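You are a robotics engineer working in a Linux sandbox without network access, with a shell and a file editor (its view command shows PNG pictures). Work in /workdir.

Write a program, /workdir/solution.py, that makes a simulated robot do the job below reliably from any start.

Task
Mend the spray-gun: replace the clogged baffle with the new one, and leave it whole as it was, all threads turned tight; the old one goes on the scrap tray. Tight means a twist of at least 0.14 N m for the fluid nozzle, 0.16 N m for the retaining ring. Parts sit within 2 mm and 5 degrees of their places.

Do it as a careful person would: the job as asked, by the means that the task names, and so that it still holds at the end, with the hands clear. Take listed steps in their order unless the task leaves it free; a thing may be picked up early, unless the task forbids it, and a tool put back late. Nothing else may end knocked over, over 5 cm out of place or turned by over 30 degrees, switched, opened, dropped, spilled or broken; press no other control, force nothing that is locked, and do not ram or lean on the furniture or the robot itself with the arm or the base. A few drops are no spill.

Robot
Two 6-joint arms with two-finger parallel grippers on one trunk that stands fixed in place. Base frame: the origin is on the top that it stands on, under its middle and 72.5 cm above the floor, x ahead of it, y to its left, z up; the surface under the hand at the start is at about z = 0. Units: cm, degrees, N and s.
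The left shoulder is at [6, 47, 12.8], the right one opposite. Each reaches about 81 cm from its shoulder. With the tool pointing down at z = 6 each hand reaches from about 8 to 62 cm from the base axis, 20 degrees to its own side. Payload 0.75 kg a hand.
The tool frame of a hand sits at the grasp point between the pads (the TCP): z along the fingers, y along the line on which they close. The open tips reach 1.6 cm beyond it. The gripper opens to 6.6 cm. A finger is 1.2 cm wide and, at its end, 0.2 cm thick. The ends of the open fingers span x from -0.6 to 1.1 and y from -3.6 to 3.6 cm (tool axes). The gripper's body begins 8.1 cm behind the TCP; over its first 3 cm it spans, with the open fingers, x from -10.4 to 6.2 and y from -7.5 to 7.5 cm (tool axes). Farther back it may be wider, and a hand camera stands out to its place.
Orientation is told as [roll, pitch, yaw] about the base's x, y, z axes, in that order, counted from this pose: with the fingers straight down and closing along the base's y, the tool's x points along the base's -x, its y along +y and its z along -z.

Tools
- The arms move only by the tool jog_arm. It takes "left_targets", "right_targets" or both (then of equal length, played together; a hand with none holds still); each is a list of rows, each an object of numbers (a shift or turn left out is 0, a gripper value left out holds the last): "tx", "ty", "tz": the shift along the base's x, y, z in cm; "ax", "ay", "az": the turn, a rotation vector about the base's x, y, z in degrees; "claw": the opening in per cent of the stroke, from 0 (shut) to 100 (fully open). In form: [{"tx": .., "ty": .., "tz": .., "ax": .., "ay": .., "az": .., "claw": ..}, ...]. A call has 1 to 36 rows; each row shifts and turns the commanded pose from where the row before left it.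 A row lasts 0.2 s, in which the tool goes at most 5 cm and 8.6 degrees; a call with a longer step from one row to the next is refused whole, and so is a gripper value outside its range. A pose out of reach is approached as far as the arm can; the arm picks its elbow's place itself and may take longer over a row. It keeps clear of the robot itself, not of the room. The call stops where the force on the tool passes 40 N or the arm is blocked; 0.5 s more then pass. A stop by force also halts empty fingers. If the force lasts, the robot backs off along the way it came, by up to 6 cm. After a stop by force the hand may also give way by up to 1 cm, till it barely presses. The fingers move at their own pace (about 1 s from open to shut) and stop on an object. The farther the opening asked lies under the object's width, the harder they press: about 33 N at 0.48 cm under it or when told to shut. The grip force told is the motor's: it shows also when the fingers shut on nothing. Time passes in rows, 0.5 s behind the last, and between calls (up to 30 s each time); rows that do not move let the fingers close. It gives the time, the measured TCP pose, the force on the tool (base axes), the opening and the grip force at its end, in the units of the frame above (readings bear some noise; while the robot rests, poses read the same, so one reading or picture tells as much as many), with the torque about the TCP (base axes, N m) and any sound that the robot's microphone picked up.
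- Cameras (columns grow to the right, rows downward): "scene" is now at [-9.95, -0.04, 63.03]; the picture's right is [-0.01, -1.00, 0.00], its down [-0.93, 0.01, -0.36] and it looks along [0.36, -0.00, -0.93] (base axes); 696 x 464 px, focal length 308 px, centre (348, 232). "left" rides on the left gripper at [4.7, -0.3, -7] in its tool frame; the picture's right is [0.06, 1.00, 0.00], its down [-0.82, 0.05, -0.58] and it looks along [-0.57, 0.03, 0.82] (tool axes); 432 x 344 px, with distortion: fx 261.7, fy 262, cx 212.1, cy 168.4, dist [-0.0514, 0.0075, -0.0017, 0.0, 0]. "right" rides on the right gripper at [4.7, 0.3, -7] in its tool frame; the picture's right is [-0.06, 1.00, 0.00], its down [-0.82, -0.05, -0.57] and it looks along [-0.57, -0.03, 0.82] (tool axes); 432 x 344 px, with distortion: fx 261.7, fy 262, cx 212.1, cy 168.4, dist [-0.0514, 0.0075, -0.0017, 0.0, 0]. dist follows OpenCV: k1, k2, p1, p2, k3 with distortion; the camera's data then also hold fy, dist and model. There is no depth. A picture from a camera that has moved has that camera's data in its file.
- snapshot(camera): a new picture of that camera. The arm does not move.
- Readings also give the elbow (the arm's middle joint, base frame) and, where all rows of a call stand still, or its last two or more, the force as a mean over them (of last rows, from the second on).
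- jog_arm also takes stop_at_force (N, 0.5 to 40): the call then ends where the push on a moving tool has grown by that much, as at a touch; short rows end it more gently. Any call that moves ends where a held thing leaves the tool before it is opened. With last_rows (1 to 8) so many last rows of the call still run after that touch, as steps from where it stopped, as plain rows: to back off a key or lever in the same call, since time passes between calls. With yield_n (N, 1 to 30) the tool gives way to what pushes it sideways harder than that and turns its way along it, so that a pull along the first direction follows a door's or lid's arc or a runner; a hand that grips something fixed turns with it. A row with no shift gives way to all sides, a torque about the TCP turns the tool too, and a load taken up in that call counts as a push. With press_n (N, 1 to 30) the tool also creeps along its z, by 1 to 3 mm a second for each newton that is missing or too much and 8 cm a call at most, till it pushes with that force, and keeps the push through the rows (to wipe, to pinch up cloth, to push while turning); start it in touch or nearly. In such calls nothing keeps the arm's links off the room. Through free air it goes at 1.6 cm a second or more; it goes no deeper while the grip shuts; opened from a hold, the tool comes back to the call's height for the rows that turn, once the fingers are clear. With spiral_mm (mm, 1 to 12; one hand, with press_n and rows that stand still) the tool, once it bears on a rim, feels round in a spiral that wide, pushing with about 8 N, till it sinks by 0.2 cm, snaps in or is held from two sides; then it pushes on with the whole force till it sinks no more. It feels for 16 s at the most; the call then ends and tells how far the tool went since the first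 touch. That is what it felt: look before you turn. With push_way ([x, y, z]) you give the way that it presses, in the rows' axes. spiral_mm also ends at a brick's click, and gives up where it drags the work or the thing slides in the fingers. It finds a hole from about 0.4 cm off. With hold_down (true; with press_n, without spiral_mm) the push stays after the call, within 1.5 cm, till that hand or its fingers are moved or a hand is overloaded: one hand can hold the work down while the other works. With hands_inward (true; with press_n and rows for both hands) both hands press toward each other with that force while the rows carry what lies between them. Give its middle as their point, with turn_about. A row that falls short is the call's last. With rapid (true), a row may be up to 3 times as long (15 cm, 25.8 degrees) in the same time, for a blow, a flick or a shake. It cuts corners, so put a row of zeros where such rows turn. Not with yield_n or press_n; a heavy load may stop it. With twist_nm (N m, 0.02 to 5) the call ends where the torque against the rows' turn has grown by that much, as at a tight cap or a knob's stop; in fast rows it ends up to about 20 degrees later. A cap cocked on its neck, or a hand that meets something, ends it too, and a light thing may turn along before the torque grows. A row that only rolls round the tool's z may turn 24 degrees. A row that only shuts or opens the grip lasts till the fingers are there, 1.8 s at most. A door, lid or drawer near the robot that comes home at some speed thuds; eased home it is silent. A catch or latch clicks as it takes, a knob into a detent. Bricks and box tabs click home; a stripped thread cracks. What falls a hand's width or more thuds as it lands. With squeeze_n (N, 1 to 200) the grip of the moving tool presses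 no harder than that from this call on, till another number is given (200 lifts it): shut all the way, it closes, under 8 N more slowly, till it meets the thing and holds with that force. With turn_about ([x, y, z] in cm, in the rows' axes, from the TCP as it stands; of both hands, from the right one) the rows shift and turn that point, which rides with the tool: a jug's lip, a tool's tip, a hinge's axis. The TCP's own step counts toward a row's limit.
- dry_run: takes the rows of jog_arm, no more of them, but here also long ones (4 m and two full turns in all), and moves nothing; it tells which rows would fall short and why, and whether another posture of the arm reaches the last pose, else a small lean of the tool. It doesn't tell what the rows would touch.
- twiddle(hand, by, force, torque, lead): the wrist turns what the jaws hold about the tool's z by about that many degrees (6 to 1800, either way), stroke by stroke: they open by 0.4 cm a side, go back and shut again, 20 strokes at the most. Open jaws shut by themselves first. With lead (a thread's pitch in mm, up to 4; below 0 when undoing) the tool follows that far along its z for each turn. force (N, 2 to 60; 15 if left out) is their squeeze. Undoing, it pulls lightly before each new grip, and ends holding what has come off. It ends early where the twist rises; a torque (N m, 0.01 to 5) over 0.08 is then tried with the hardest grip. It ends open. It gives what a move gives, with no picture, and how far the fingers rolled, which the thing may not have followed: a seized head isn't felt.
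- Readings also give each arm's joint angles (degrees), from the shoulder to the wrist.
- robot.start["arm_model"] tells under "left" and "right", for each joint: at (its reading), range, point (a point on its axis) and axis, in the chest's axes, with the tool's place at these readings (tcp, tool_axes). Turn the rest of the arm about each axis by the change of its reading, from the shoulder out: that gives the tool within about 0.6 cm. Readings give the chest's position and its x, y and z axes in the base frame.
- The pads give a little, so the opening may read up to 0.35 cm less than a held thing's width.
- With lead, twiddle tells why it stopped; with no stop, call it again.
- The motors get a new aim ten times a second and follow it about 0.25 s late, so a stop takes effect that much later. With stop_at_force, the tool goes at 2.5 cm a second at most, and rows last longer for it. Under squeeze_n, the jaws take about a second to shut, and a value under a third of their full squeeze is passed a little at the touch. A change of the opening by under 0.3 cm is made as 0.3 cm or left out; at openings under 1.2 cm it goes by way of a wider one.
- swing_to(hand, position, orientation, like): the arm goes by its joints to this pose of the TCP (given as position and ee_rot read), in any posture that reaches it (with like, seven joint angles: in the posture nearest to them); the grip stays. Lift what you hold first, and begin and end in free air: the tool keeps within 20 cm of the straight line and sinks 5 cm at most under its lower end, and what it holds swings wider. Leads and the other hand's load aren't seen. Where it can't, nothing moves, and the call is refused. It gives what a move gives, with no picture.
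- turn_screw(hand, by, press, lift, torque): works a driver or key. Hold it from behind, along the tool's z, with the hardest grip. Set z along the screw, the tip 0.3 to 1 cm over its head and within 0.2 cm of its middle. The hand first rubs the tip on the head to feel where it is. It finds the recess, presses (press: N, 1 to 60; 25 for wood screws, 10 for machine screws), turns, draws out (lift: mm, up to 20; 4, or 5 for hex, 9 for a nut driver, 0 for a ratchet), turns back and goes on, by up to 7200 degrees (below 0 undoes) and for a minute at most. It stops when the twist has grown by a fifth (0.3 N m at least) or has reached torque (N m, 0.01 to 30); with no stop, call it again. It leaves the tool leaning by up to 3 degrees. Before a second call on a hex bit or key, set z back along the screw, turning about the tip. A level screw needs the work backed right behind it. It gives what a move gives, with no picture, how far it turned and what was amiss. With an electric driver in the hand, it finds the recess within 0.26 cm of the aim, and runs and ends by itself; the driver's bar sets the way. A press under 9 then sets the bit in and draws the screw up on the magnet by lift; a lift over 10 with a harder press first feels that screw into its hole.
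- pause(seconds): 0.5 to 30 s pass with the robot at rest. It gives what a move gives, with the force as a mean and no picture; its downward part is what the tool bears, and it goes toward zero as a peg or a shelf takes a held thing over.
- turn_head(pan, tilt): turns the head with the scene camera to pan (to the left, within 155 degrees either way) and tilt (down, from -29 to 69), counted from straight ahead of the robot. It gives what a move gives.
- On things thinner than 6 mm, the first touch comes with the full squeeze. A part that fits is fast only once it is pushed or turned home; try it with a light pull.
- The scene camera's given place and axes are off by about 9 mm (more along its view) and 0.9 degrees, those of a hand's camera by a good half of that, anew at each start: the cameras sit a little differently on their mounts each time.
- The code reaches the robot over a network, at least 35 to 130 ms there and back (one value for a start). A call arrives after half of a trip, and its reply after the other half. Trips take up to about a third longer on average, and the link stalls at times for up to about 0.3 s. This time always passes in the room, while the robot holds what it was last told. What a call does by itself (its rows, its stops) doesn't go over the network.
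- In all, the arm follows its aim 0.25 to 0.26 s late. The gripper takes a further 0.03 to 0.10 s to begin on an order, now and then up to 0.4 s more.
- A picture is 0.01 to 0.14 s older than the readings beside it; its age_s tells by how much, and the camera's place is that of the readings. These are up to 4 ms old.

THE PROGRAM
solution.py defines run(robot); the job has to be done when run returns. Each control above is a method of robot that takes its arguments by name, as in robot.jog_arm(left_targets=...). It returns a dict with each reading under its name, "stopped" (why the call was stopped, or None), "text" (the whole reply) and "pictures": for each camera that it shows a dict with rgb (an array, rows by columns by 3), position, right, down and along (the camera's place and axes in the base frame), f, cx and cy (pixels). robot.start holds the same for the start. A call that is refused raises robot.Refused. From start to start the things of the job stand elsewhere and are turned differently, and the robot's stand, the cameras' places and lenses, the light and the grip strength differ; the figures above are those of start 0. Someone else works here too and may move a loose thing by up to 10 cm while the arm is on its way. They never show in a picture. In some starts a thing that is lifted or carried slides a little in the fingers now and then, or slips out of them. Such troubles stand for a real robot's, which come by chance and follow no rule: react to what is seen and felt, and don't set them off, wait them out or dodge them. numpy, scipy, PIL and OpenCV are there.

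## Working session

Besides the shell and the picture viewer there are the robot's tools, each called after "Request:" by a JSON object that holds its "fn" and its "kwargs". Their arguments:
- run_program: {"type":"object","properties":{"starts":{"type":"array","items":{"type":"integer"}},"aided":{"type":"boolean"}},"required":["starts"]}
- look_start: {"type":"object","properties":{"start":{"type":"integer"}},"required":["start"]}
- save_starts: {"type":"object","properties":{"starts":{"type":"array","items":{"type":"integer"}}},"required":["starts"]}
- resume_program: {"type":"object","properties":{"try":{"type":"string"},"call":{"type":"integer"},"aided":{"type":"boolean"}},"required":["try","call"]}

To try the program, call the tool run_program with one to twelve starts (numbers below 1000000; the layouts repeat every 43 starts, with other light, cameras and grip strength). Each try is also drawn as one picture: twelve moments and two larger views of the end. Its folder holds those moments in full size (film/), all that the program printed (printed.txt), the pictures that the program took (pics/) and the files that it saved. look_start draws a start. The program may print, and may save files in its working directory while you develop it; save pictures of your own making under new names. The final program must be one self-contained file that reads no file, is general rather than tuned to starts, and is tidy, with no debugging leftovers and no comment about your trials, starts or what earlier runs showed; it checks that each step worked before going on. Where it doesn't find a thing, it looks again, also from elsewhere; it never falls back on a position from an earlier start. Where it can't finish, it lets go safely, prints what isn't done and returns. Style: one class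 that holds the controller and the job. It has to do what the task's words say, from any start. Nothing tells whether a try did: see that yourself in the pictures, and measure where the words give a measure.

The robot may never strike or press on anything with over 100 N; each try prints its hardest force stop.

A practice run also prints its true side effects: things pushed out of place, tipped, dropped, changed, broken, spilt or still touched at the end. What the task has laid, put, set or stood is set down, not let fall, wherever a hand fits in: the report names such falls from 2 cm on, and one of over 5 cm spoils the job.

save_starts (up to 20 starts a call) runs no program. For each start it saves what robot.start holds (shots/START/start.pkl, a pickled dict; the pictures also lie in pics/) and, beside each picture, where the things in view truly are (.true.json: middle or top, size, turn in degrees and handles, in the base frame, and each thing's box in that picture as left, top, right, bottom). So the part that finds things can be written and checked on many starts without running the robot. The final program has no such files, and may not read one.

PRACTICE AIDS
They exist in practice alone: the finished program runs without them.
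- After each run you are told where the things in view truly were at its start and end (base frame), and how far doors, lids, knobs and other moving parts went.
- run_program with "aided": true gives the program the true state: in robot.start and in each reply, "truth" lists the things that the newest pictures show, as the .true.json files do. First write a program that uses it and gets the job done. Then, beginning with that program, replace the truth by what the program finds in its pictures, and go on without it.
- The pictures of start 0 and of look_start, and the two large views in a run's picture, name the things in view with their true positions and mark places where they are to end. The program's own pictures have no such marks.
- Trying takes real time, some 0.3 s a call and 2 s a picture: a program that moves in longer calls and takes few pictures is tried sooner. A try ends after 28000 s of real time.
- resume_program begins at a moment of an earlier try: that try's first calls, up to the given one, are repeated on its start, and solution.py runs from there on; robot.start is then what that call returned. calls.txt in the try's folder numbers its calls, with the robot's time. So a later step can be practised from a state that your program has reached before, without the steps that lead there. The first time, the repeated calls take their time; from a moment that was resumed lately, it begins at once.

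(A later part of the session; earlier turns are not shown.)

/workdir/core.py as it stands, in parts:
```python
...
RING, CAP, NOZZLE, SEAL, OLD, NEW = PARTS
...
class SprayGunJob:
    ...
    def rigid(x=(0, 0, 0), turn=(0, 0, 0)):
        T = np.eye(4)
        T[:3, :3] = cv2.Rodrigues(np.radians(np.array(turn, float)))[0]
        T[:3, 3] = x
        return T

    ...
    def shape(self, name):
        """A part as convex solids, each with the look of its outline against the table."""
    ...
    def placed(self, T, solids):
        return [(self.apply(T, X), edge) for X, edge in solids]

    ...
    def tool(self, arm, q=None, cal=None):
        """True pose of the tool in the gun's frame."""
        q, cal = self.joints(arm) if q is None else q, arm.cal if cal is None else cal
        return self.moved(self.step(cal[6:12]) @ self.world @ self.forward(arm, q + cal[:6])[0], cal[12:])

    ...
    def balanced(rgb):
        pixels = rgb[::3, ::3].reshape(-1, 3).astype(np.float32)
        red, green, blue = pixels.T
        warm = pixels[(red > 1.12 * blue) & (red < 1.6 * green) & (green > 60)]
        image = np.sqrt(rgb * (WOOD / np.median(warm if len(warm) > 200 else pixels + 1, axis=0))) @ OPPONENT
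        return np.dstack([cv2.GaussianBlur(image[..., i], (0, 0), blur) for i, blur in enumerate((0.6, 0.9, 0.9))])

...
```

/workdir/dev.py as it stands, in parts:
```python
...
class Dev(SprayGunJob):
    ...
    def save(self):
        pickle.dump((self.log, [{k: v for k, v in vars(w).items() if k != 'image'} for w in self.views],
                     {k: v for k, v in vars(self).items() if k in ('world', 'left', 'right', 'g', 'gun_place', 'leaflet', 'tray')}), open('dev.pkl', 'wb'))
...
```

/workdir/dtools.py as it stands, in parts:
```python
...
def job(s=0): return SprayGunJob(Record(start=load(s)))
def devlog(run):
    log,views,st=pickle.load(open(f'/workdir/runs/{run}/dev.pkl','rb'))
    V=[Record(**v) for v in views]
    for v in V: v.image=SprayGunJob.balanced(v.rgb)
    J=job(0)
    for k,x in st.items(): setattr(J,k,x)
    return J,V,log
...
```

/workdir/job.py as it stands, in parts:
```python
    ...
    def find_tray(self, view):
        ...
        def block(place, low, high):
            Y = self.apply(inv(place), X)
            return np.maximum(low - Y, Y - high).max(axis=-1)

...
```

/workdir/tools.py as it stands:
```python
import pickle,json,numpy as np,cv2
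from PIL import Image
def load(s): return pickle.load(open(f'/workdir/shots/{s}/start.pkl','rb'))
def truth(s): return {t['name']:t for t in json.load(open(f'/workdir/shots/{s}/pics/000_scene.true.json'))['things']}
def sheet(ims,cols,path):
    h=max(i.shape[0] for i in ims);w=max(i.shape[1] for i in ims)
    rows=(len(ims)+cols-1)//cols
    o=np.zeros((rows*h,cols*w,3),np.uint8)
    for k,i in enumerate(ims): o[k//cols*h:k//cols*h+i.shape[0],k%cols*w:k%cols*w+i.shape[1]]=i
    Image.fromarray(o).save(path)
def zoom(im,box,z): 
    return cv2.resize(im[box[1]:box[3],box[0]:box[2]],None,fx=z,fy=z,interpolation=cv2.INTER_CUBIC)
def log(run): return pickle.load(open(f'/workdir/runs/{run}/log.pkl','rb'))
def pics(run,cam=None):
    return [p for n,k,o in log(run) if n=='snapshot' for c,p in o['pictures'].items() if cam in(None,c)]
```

Request:
{"fn": "run_program", "kwargs": {"starts": [187,188,189,190,191,192,193,194,195,196,197,198]}}

```text
start 187: the program ran to its end; ended at 980 s after 639 calls; force stops 0; side effects: none; picture: runs/027_start187/film.png
truly, at the start (base frame, cm): new baffle middle [21.4, 27.3, 0.6], turned -35.0 degrees; air cap middle [17.0, 4.0, 15.3], turned -90.0 degrees; retaining ring middle [17.0, 4.0, 12.7], turned -90.0 degrees; scrap tray middle [26.2, -22.2, 1.4], turned 52.0 degrees; leaflet middle [39.5, 12.8, 13.3], turned -95.0 degrees
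truly, at the end (base frame, cm): air cap middle [17.0, 4.0, 15.3], turned -90.0 degrees; fluid nozzle middle [17.0, 4.0, 14.9], turned 64.0 degrees; retaining ring middle [17.0, 4.0, 12.7], turned 105.0 degrees; clogged baffle middle [26.7, -21.4, 1.0], turned -107.0 degrees; scrap tray middle [26.2, -22.2, 1.4], turned 52.0 degrees; leaflet middle [39.5, 12.8, 13.3], turned -95.0 degrees
The fluid nozzle is tight: the wrist reads 0.31 N m.
The retaining ring is tight: the wrist reads 0.51 N m.
The gun is whole again, and the clogged baffle lies on the scrap tray.

start 188: the program ran to its end; ended at 927 s after 611 calls; force stops 0; side effects: none; picture: runs/027_start188/film.png
truly, at the start (base frame, cm): new baffle middle [14.7, 23.3, 0.6], turned 88.0 degrees; air cap middle [12.0, 4.0, 15.3], turned -90.0 degrees; retaining ring middle [12.0, 4.0, 12.7], turned -90.0 degrees; scrap tray middle [9.1, -25.2, 1.4], turned 96.0 degrees; leaflet middle [41.6, 13.8, 13.3], turned -94.0 degrees
truly, at the end (base frame, cm): air cap middle [12.0, 4.0, 15.3], turned -89.0 degrees; fluid nozzle middle [12.0, 4.0, 14.9], turned 123.0 degrees; retaining ring middle [12.0, 4.0, 12.7], turned 104.0 degrees; clogged baffle middle [9.0, -25.5, 1.0], turned -107.0 degrees; scrap tray middle [9.1, -25.2, 1.4], turned 96.0 degrees; leaflet middle [41.6, 13.8, 13.3], turned -94.0 degrees
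The fluid nozzle is tight: the wrist reads 0.32 N m.
The retaining ring is tight: the wrist reads 0.63 N m.
The gun is whole again, and the clogged baffle lies on the scrap tray.

start 189: the program ran to its end; ended at 932 s after 629 calls; force stops 0; side effects: none; picture: runs/027_start189/film.png
truly, at the start (base frame, cm): new baffle middle [22.3, 26.9, 0.6], turned -168.0 degrees; air cap middle [22.0, 4.0, 15.3], turned -90.0 degrees; fluid nozzle middle [22.0, 4.0, 14.8], turned -90.0 degrees; retaining ring middle [22.0, 4.0, 12.7], turned -90.0 degrees; scrap tray middle [14.8, -23.2, 1.4], turned 40.0 degrees; leaflet middle [51.0, -7.2, 13.3], turned -94.0 degrees
truly, at the end (base frame, cm): air cap middle [22.0, 4.0, 15.3], turned -89.0 degrees; fluid nozzle middle [22.0, 4.0, 14.9], turned 125.0 degrees; retaining ring middle [22.0, 4.0, 12.7], turned 91.0 degrees; clogged baffle middle [14.7, -22.9, 1.0], turned -107.0 degrees; scrap tray middle [14.8, -23.2, 1.4], turned 40.0 degrees
The fluid nozzle is tight: the wrist reads 0.31 N m.
The retaining ring is tight: the wrist reads 0.65 N m.
The gun is whole again, and the clogged baffle lies on the scrap tray.

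start 190: the program ran to its end; ended at 926 s after 656 calls; force stops 0; side effects: none; picture: runs/027_start190/film.png
truly, at the start (base frame, cm): new baffle middle [33.5, 13.2, 0.6], turned 95.0 degrees; air cap middle [27.0, 4.0, 15.3], turned -90.0 degrees; fluid nozzle middle [27.0, 4.0, 14.8], turned -90.0 degrees; retaining ring middle [27.0, 4.0, 12.7], turned -90.0 degrees; scrap tray middle [34.5, -20.8, 1.4], turned 142.0 degrees; leaflet middle [58.4, 12.3, 13.3], turned -81.0 degrees
truly, at the end (base frame, cm): air cap middle [27.0, 4.0, 15.3], turned -89.0 degrees; fluid nozzle middle [27.0, 4.0, 14.8], turned 123.0 degrees; retaining ring middle [27.0, 4.0, 12.7], turned 91.0 degrees; clogged baffle middle [34.5, -20.9, 1.0], turned -120.0 degrees; scrap tray middle [34.6, -20.7, 1.4], turned 142.0 degrees
The fluid nozzle is tight: the wrist reads 0.36 N m.
The retaining ring is tight: the wrist reads 0.74 N m.
The gun is whole again, and the clogged baffle lies on the scrap tray.

start 191: the program ran to its end; ended at 948 s after 610 calls; force stops 0; side effects: none; picture: runs/027_start191/film.png
truly, at the start (base frame, cm): new baffle middle [12.0, 22.0, 0.6], turned -32.0 degrees; air cap middle [12.0, 9.0, 15.3], turned -90.0 degrees; retaining ring middle [12.0, 9.0, 12.7], turned -90.0 degrees; scrap tray middle [8.8, -23.6, 1.4], turned 160.0 degrees; leaflet middle [33.2, 7.2, 13.3], turned -78.0 degrees
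truly, at the end (base frame, cm): air cap middle [12.0, 8.9, 15.3], turned -89.0 degrees; fluid nozzle middle [12.0, 9.0, 14.9], turned 123.0 degrees; retaining ring middle [12.0, 9.0, 12.7], turned 90.0 degrees; clogged baffle middle [8.5, -23.8, 1.0], turned -108.0 degrees; scrap tray middle [8.8, -23.6, 1.4], turned 160.0 degrees; leaflet middle [33.2, 7.2, 13.3], turned -78.0 degrees
The fluid nozzle is tight: the wrist reads 0.39 N m.
The retaining ring is tight: the wrist reads 0.59 N m.
The gun is whole again, and the clogged baffle lies on the scrap tray.

start 192: the program ran to its end; ended at 904 s after 632 calls; force stops 0; side effects: none; picture: runs/027_start192/film.png
truly, at the start (base frame, cm): new baffle middle [8.2, 14.3, 0.6], turned -61.0 degrees; air cap middle [22.0, 9.0, 15.3], turned -90.0 degrees; fluid nozzle middle [22.0, 9.0, 14.8], turned -90.0 degrees; retaining ring middle [22.0, 9.0, 12.7], turned -90.0 degrees; scrap tray middle [13.0, -14.9, 1.4], turned 61.0 degrees; leaflet middle [45.6, 2.4, 13.3], turned -94.0 degrees
truly, at the end (base frame, cm): air cap middle [22.0, 9.0, 15.3], turned -90.0 degrees; fluid nozzle middle [22.0, 9.0, 14.9], turned 125.0 degrees; retaining ring middle [22.0, 9.0, 12.7], turned 90.0 degrees; clogged baffle middle [14.2, -12.9, 1.0], turned -106.0 degrees; scrap tray middle [13.0, -14.9, 1.4], turned 61.0 degrees
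The fluid nozzle is tight: the wrist reads 0.32 N m.
The retaining ring is tight: the wrist reads 0.73 N m.
The gun is whole again, and the clogged baffle lies on the scrap tray.

start 193: the program ran to its end; ended at 950 s after 628 calls; force stops 0; side effects: none; picture: runs/027_start193/film.png
truly, at the start (base frame, cm): new baffle middle [15.6, 19.3, 0.6], turned -6.0 degrees; air cap middle [22.0, 9.0, 15.3], turned -90.0 degrees; retaining ring middle [22.0, 9.0, 12.7], turned -90.0 degrees; scrap tray middle [35.0, -16.6, 1.4], turned 49.0 degrees; leaflet middle [48.9, 16.1, 13.3], turned -85.0 degrees
truly, at the end (base frame, cm): air cap middle [22.0, 9.0, 15.3], turned -90.0 degrees; fluid nozzle middle [22.0, 9.0, 14.8], turned 108.0 degrees; retaining ring middle [22.0, 9.0, 12.7], turned 74.0 degrees; clogged baffle middle [35.1, -16.4, 1.0], turned -109.0 degrees; scrap tray middle [35.0, -16.5, 1.4], turned 49.0 degrees; leaflet middle [48.9, 16.1, 13.3], turned -85.0 degrees
The fluid nozzle is tight: the wrist reads 0.35 N m.
The retaining ring is tight: the wrist reads 0.57 N m.
The gun is whole again, and the clogged baffle lies on the scrap tray.

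start 194: the program ran to its end; ended at 975 s after 637 calls; force stops 0; side effects: none; picture: runs/027_start194/film.png
truly, at the start (base frame, cm): new baffle middle [7.1, 7.1, 0.6], turned 23.0 degrees; air cap middle [22.0, 9.0, 15.3], turned -90.0 degrees; fluid nozzle middle [22.0, 9.0, 14.8], turned -90.0 degrees; retaining ring middle [22.0, 9.0, 12.7], turned -90.0 degrees; scrap tray middle [17.3, -17.9, 1.4], turned 98.0 degrees; leaflet middle [55.3, 18.3, 13.3], turned -99.0 degrees
truly, at the end (base frame, cm): air cap middle [22.0, 9.0, 15.3], turned 91.0 degrees; fluid nozzle middle [22.0, 9.0, 14.9], turned 123.0 degrees; retaining ring middle [22.0, 9.0, 12.7], turned 89.0 degrees; clogged baffle middle [17.1, -18.0, 1.0], turned -108.0 degrees; scrap tray middle [17.3, -17.9, 1.4], turned 98.0 degrees; leaflet middle [55.3, 18.3, 13.3], turned -99.0 degrees
The fluid nozzle is tight: the wrist reads 0.32 N m.
The retaining ring is tight: the wrist reads 0.41 N m.
The gun is whole again, and the clogged baffle lies on the scrap tray.

start 195: the program ran to its end; ended at 899 s after 598 calls; force stops 0; side effects: none; picture: runs/027_start195/film.png
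truly, at the start (base frame, cm): new baffle middle [15.5, 22.2, 0.6], turned -115.0 degrees; air cap middle [12.0, 9.0, 15.3], turned -90.0 degrees; retaining ring middle [12.0, 9.0, 12.7], turned -90.0 degrees; scrap tray middle [3.1, -14.4, 1.4], turned -49.0 degrees; leaflet middle [41.8, 18.5, 13.3], turned -97.0 degrees
truly, at the end (base frame, cm): air cap middle [12.0, 9.0, 15.3], turned -90.0 degrees; fluid nozzle middle [12.0, 9.0, 14.9], turned 124.0 degrees; retaining ring middle [12.0, 9.0, 12.7], turned 90.0 degrees; clogged baffle middle [3.1, -14.8, 1.0], turned -108.0 degrees; scrap tray middle [3.1, -14.4, 1.4], turned -49.0 degrees; leaflet middle [41.8, 18.5, 13.3], turned -97.0 degrees
The fluid nozzle is tight: the wrist reads 0.32 N m.
The retaining ring is tight: the wrist reads 0.60 N m.
The gun is whole again, and the clogged baffle lies on the scrap tray.

start 196: the program ran to its end; ended at 915 s after 631 calls; force stops 0; side effects: none; picture: runs/027_start196/film.png
truly, at the start (base frame, cm): new baffle middle [21.2, 31.8, 0.6], turned 4.0 degrees; air cap middle [17.0, 4.0, 15.3], turned -90.0 degrees; retaining ring middle [17.0, 4.0, 12.7], turned -90.0 degrees; scrap tray middle [24.0, -20.5, 1.4], turned -139.0 degrees; leaflet middle [48.7, -2.1, 13.3], turned -75.0 degrees
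truly, at the end (base frame, cm): air cap middle [17.0, 4.0, 15.3], turned -89.0 degrees; fluid nozzle middle [17.0, 4.0, 14.9], turned 110.0 degrees; retaining ring middle [17.0, 4.0, 12.7], turned 104.0 degrees; clogged baffle middle [23.7, -20.7, 1.0], turned -108.0 degrees; scrap tray middle [24.0, -20.5, 1.4], turned -139.0 degrees
The fluid nozzle is tight: the wrist reads 0.33 N m.
The retaining ring is tight: the wrist reads 0.70 N m.
The gun is whole again, and the clogged baffle lies on the scrap tray.

start 197: the program ran to its end; ended at 913 s after 613 calls; force stops 0; side effects: none; picture: runs/027_start197/film.png
truly, at the start (base frame, cm): new baffle middle [32.5, -3.4, 0.6], turned -141.0 degrees; air cap middle [22.0, 9.0, 15.3], turned -90.0 degrees; retaining ring middle [22.0, 9.0, 12.7], turned -90.0 degrees; scrap tray middle [17.6, -18.1, 1.4], turned -119.0 degrees; leaflet middle [51.9, 22.0, 13.3], turned -75.0 degrees
truly, at the end (base frame, cm): air cap middle [22.0, 9.0, 15.3], turned -89.0 degrees; fluid nozzle middle [22.0, 9.0, 14.8], turned 122.0 degrees; retaining ring middle [22.0, 9.0, 12.7], turned 90.0 degrees; clogged baffle middle [17.4, -18.1, 1.0], turned -109.0 degrees; scrap tray middle [17.6, -18.1, 1.4], turned -119.0 degrees; leaflet middle [51.9, 22.0, 13.3], turned -75.0 degrees
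The fluid nozzle is tight: the wrist reads 0.37 N m.
The retaining ring is tight: the wrist reads 0.67 N m.
The gun is whole again, and the clogged baffle lies on the scrap tray.

start 198: the program ran to its end; ended at 911 s after 609 calls; force stops 0; side effects: none; picture: runs/027_start198/film.png
truly, at the start (base frame, cm): new baffle middle [12.7, 18.7, 0.6], turned 144.0 degrees; air cap middle [22.0, 9.0, 15.3], turned -90.0 degrees; retaining ring middle [22.0, 9.0, 12.7], turned -90.0 degrees; scrap tray middle [15.5, -17.4, 1.4], turned -122.0 degrees; leaflet middle [51.5, 3.3, 13.3], turned -83.0 degrees
truly, at the end (base frame, cm): air cap middle [22.0, 9.0, 15.3], turned -91.0 degrees; fluid nozzle middle [22.0, 9.0, 14.9], turned 124.0 degrees; retaining ring middle [22.0, 9.0, 12.7], turned 91.0 degrees; clogged baffle middle [15.4, -17.6, 1.0], turned -108.0 degrees; scrap tray middle [15.5, -17.4, 1.4], turned -122.0 degrees
The fluid nozzle is tight: the wrist reads 0.31 N m.
The retaining ring is tight: the wrist reads 0.54 N m.
The gun is whole again, and the clogged baffle lies on the scrap tray.
```

```bash
cd /workdir && cp solution.py final_v1.py && cat > t33.py <<'E'
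import json,glob,sys,numpy as np
for run in sys.argv[1:]:
    print(run); last=None
    for f in sorted(glob.glob('runs/%s/pics/*left.json'%run),key=lambda f:int(f.split('/')[-1].split('_')[0])):
        d=json.load(open(f)); r=np.array(d['right']); p=np.array(d['position'])
        if p[2]<13.5: print('  ',f.split('/')[-1],p.round(1),'yaw %.0f'%np.degrees(np.arctan2(-r[0],r[1])))
E
python3 t33.py 027_start187 027_start194 | awk 'NR%1==0' | head -90
```

```text
027_start187
   097_left.json [ 6.4 21.2 12. ] yaw -79
   128_left.json [24.2 18.9 12.3] yaw -80
   209_left.json [-5.6 21.1 11.8] yaw -80
   239_left.json [17.6 24.2 11.3] yaw -125
   308_left.json [20.5 32.2 11. ] yaw -79
   310_left.json [20.5 32.2  9.4] yaw -79
   352_left.json [17.6 24.5 10. ] yaw -125
   354_left.json [17.7 24.3  9.3] yaw -124
   400_left.json [-5.5 21.1 11.9] yaw -80
   410_left.json [-1.2 27.3 11.9] yaw -49
   412_left.json [-1.3 27.   9.6] yaw -49
   505_left.json [24.4 19.  13.1] yaw -80
   507_left.json [24.3 19.  10. ] yaw -80
   555_left.json [ 6.3 21.1 10.1] yaw -80
027_start194
   101_left.json [34.  20.7 12. ] yaw -87
   132_left.json [36.  12.6 12.1] yaw -87
   210_left.json [ 8.3 23.  11.5] yaw -87
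   242_left.json [30.  28.8 11.5] yaw -87
   309_left.json [ 7.2 12.  11.2] yaw -87
   311_left.json [ 7.2 12.   9.5] yaw -87
   353_left.json [29.8 28.8 10.5] yaw -87
   355_left.json [29.8 28.8  9.4] yaw -87
   389_left.json [ 8.4 22.9 11.6] yaw -87
   391_left.json [ 8.3 22.8  9.6] yaw -87
   474_left.json [35.7 12.7 13. ] yaw -86
   480_left.json [36.2  4.5 13.2] yaw -160
   482_left.json [36.1  4.6  9.9] yaw -160
   551_left.json [34.  20.6 10.1] yaw -87
```

View /workdir/runs/027_start187/film.png

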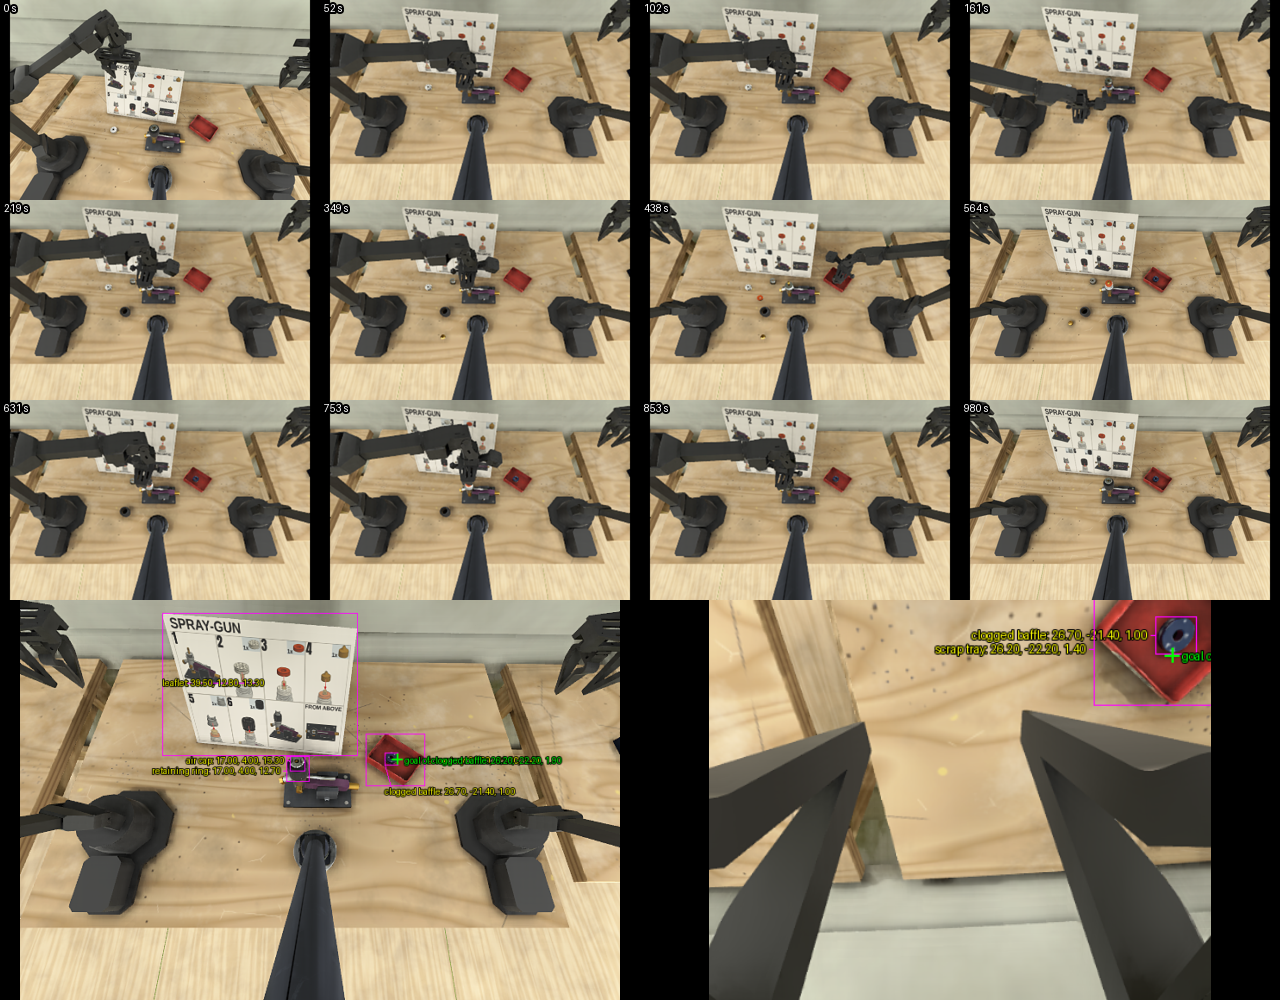

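View /workdir/runs/027_start192/film.png

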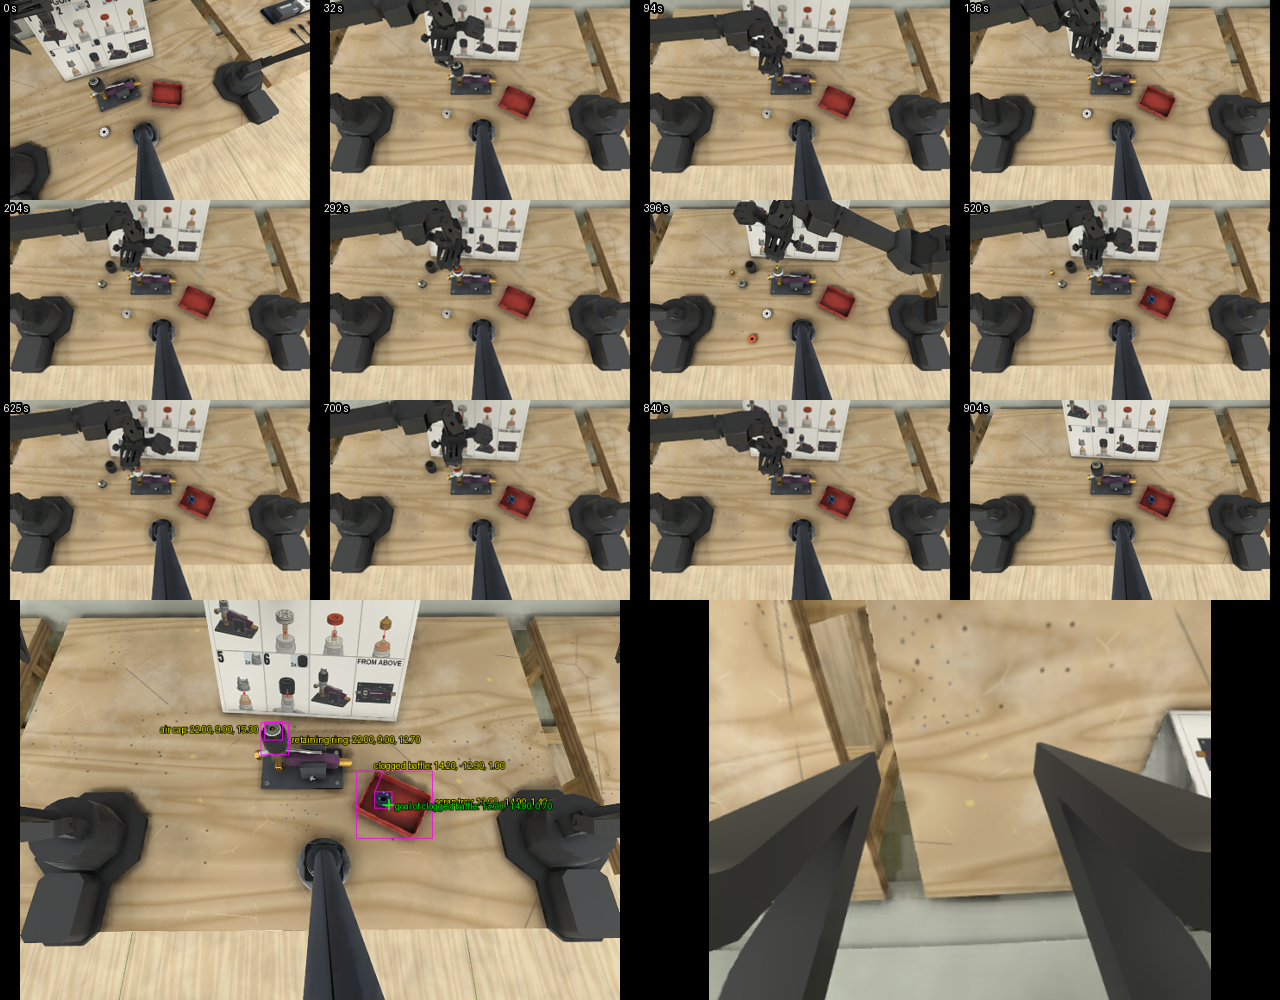

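```bash
cd /workdir && ls runs/027_start192/pics | grep -v json | tr '\n' ' '; grep -n "find_tray" runs/023_start149/log.txt | cut -c1-150 | head -20
```

```text
000_left.png 000_right.png 000_scene.png 005_scene.png 007_scene.png 009_left.png 010_right.png 013_left.png 015_left.png 018_left.png 020_left.png 023_left.png 025_left.png 027_left.png 090_left.png 091_scene.png 094_left.png 096_left.png 109_left.png 112_left.png 114_left.png 122_left.png 123_scene.png 125_left.png 127_left.png 141_left.png 143_left.png 145_left.png 205_left.png 206_scene.png 208_left.png 210_left.png 223_left.png 226_left.png 237_left.png 238_scene.png 240_left.png 242_left.png 256_left.png 259_right.png 261_right.png 263_right.png 265_right.png 268_right.png 291_right.png 292_scene.png 294_right.png 295_right.png 297_right.png 311_right.png 313_scene.png 315_left.png 317_left.png 319_left.png 327_left.png 331_left.png 333_left.png 335_left.png 352_left.png 385_scene.png 387_left.png 389_left.png 391_left.png 398_left.png 401_left.png 403_left.png 405_left.png 426_scene.png 428_left.png 430_left.png 432_left.png 440_left.png 443_left.png 445_left.png 447_left.png 508_scene.png 510_left.png 512_left.png 514_left.png 521_left.png 524_left.png 526_left.png 528_left.png 557_scene.png 559_left.png 561_left.png 563_left.png 569_left.png 572_left.png 574_left.png 577_left.png 634_left.png 637_left.png 676_scene.png 679_left.png 5:   6    8.9      find_tray True [0.91, 0.41]
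53:  76  139.3      find_tray True [0.91, 0.91, 0.42]
74: 105  179.8      find_tray True [0.9, 0.91, 0.42]
120: 181  307.2      find_tray True [0.9, 0.9, 0.42]
141: 209  347.1      find_tray True [0.9, 0.91, 0.41]
178: 253  401.2      find_tray True [0.9, 0.9, 0.41]
186: 255  406.8    find_tray True [0.88, 0.88, 0.47]
196: 273  428.6    find_tray True [0.89, 0.89, 0.41]
226: 319  479.4    find_tray True [0.89, 0.89, 0.41]
255: 357  519.9    find_tray True [0.88, 0.88, 0.4]
330: 446  657.4    find_tray True [0.88, 0.88, 0.41]
357: 485  699.2    find_tray True [0.88, 0.88, 0.4]
442: 612  883.6    find_tray True [0.87, 0.88, 0.39]
```

```bash
cd /workdir && python3 - <<'E'
from PIL import Image
import json
ims=[Image.open('runs/027_start192/pics/%s_right.png'%n) for n in (294,295,297,311)]
W=Image.new('RGB',(864,688))
for i,m in enumerate(ims): W.paste(m,(432*(i%2),344*(i//2)))
W.save('tmp/v.png')
for n in (294,295,297,311): print(json.load(open('runs/027_start192/pics/%s_right.json'%n))['position'])
E
```

```text
[8.71, -22.05, 17.87]
[8.72, -22.07, 17.8]
[10.37, -20.01, 10.24]
[10.33, -20.03, 14.45]
```

View /workdir/tmp/v.png

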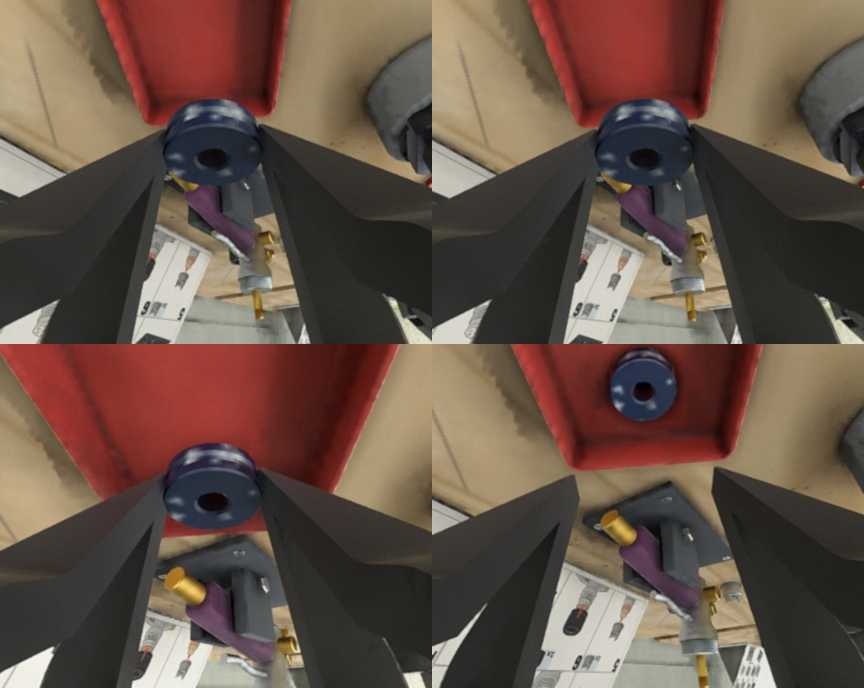

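```bash
cd /workdir && cat > t34.py <<'E'
from dtools import *
import glob,os
from multiprocessing import Pool
def one(run):
    try: J,V,log=devlog(run)
    except Exception as e: return []
    out=[]
    for i,v in enumerate(V):
        if v.arm=='right' and v.held==OLD and norm((v.tool-J.tray)[:2,3])<4 and v.tool[2,3]>9 and 'scrap tray' in v.truth:
            keep=J.tray; J.fitted=v.fitted
            J.block(v,[X for X,_ in J.placed(inv(v.mount)@v.hold,J.shape(OLD))],7)
            r=[]
            for k in range(3):
                J.tray=keep; ok=J.find_tray(v); r.append(norm((J.tray-keep)[:2,3]) if ok else -1)
            J.tray=keep
            out.append((run,i,np.round(r,2))); break
    return out
runs=[os.path.basename(r) for r in sorted(glob.glob('runs/02[0-6]*'))]
with Pool(8) as p: R=sum(p.map(one,runs),[])
a=np.array([r[2] for r in R]); print(len(a),'fail',(a<0).sum(),'mean',a[a>=0].mean(),'>1:',(a>1).sum(),'>2:',(a>2).sum())
for r in R:
    if r[2].max()>1 or r[2].min()<0: print(r)
E
nproc; timeout 550 python3 t34.py
```

```text
2
```

```bash
cd /workdir; pkill -f t34.py; cat > t34a.py <<'E'
from dtools import *
import glob,os
out=[]
for r in sorted(glob.glob('runs/02[0-6]*')):
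    try: log,views,st=pickle.load(open(r+'/dev.pkl','rb'))
    except Exception as e: continue
    for i,v in enumerate(views):
        if v['arm']=='right' and v['held']==OLD and norm((v['tool']-st['tray'])[:2,3])<4 and v['tool'][2,3]>9:
            out.append((os.path.basename(r),i,v,st)); break
pickle.dump(out,open('tmp/trayviews.pkl','wb')); print(len(out))
E
cat > t34.py <<'E'
from dtools import *
J=job(0); R=[]
for run,i,v,st in pickle.load(open('tmp/trayviews.pkl','rb')):
    for k,x in st.items(): setattr(J,k,x)
    v=Record(**v); v.image=J.balanced(v.rgb); keep=J.tray; J.fitted=v.fitted
    J.block(v,[X for X,_ in J.placed(inv(v.mount)@v.hold,J.shape(OLD))],7)
    r=[]
    for shift in ((0,0,0),(0,0,0),(4,3,0)):
        J.tray=J.rigid(shift)@keep; ok=J.find_tray(v); r.append(norm((J.tray-keep)[:2,3]) if ok else -1)
    R.append((run,i,np.round(r,2)))
a=np.array([r[2] for r in R])
for b in (a[:,:2],a[:,2]): print(b.size,'fail',(b<0).sum(),'mean',b[b>=0].mean(),'>1:',(b>1).sum(),'>2:',(b>2).sum())
for r in R:
    if r[2].max()>1 or r[2].min()<0: print(r)
E
time timeout 250 python3 t34a.py; time timeout 280 python3 t34.py
```

```text
77
154 fail 0 mean 0.4925974025974025 >1: 13 >2: 6
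77 fail 8 mean 0.6669565217391304 >1: 11 >2: 4
('020_start22', 43, array([ 0.15,  0.15, -1.  ]))
('020_start24', 43, array([0.97, 0.97, 1.13]))
('021_start108', 50, array([ 0.08,  0.08, -1.  ]))
('021_start110', 44, array([1.05, 1.05, 1.05]))
('021_start112', 104, array([2.81, 2.81, 2.86]))
('021_start129', 41, array([0.45, 0.54, 4.48]))
('022_start130', 43, array([0.1 , 0.09, 1.67]))
('022_start134', 44, array([ 0.21,  0.21, -1.  ]))
('022_start139', 45, array([2.36, 2.36, 4.08]))
('023_start145', 43, array([ 0.09,  0.09, -1.  ]))
('023_start146', 43, array([1.07, 1.07, 1.07]))
('023_start151', 43, array([ 0.22,  0.22, -1.  ]))
('024_start177', 49, array([ 0.4,  0.4, -1. ]))
('025_start178', 46, array([0.63, 0.63, 1.14]))
('025_start181', 43, array([ 0.28,  0.28, -1.  ]))
('025_start183', 44, array([ 0.57,  0.57, -1.  ]))
('026_start178', 46, array([0.79, 1.31, 1.38]))
('026_start180', 43, array([1.85, 1.85, 1.85]))
('026_start182', 42, array([2.48, 2.54, 3.98]))
real	0m17.507s
user	0m3.967s
sys	0m3.240s

real	4m20.195s
user	4m17.894s
sys	0m0.820s
```

```bash
cd /workdir; ls; wc -l solution.py core.py job.py; cmp solution.py final_v1.py && echo same
```

```text
an1.py
an2.py
an3.py
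an4.py
an5.py
an6.py
ba.py
base.py
core.py
core_old.py
core_v2.py
core_v3.py
core_v4.py
core_v5.py
core_v6.py
core_v7.py
core_v8.py
core_v9.py
dev.py
dtools.py
e1.py
e2.py
e3.py
e4.py
fall.py
fg.py
final_v1.py
fitf.py
fitg.py
fitg2.py
fn.py
fp.py
full.py
job.py
job_v1.py
job_v2.py
job_v3.py
job_v4.py
job_v5.py
job_v6.py
job_v7.py
log.txt
m0.py
mk.py
mkfinal.py
pics
runs
shots
solution.py
start0
t1.py
t10.py
t11.py
t12.py
t13.py
t14.py
t15.py
t16.py
t17.py
t18.py
t19.py
t2.py
t20.py
t21.py
t22.py
t23.py
t24.py
t25.py
t26.py
t27.py
t28.py
t29.py
t3.py
t30.py
t31.py
t32.py
t33.py
t34.py
t34a.py
t4.py
t5.py
t6.py
t7.py
t8.py
t9.py
tmp
tools.py
vis.py
x1.py
x2.py
x3.py
  1398 solution.py
   535 core.py
   858 job.py
  2791 total
same
```

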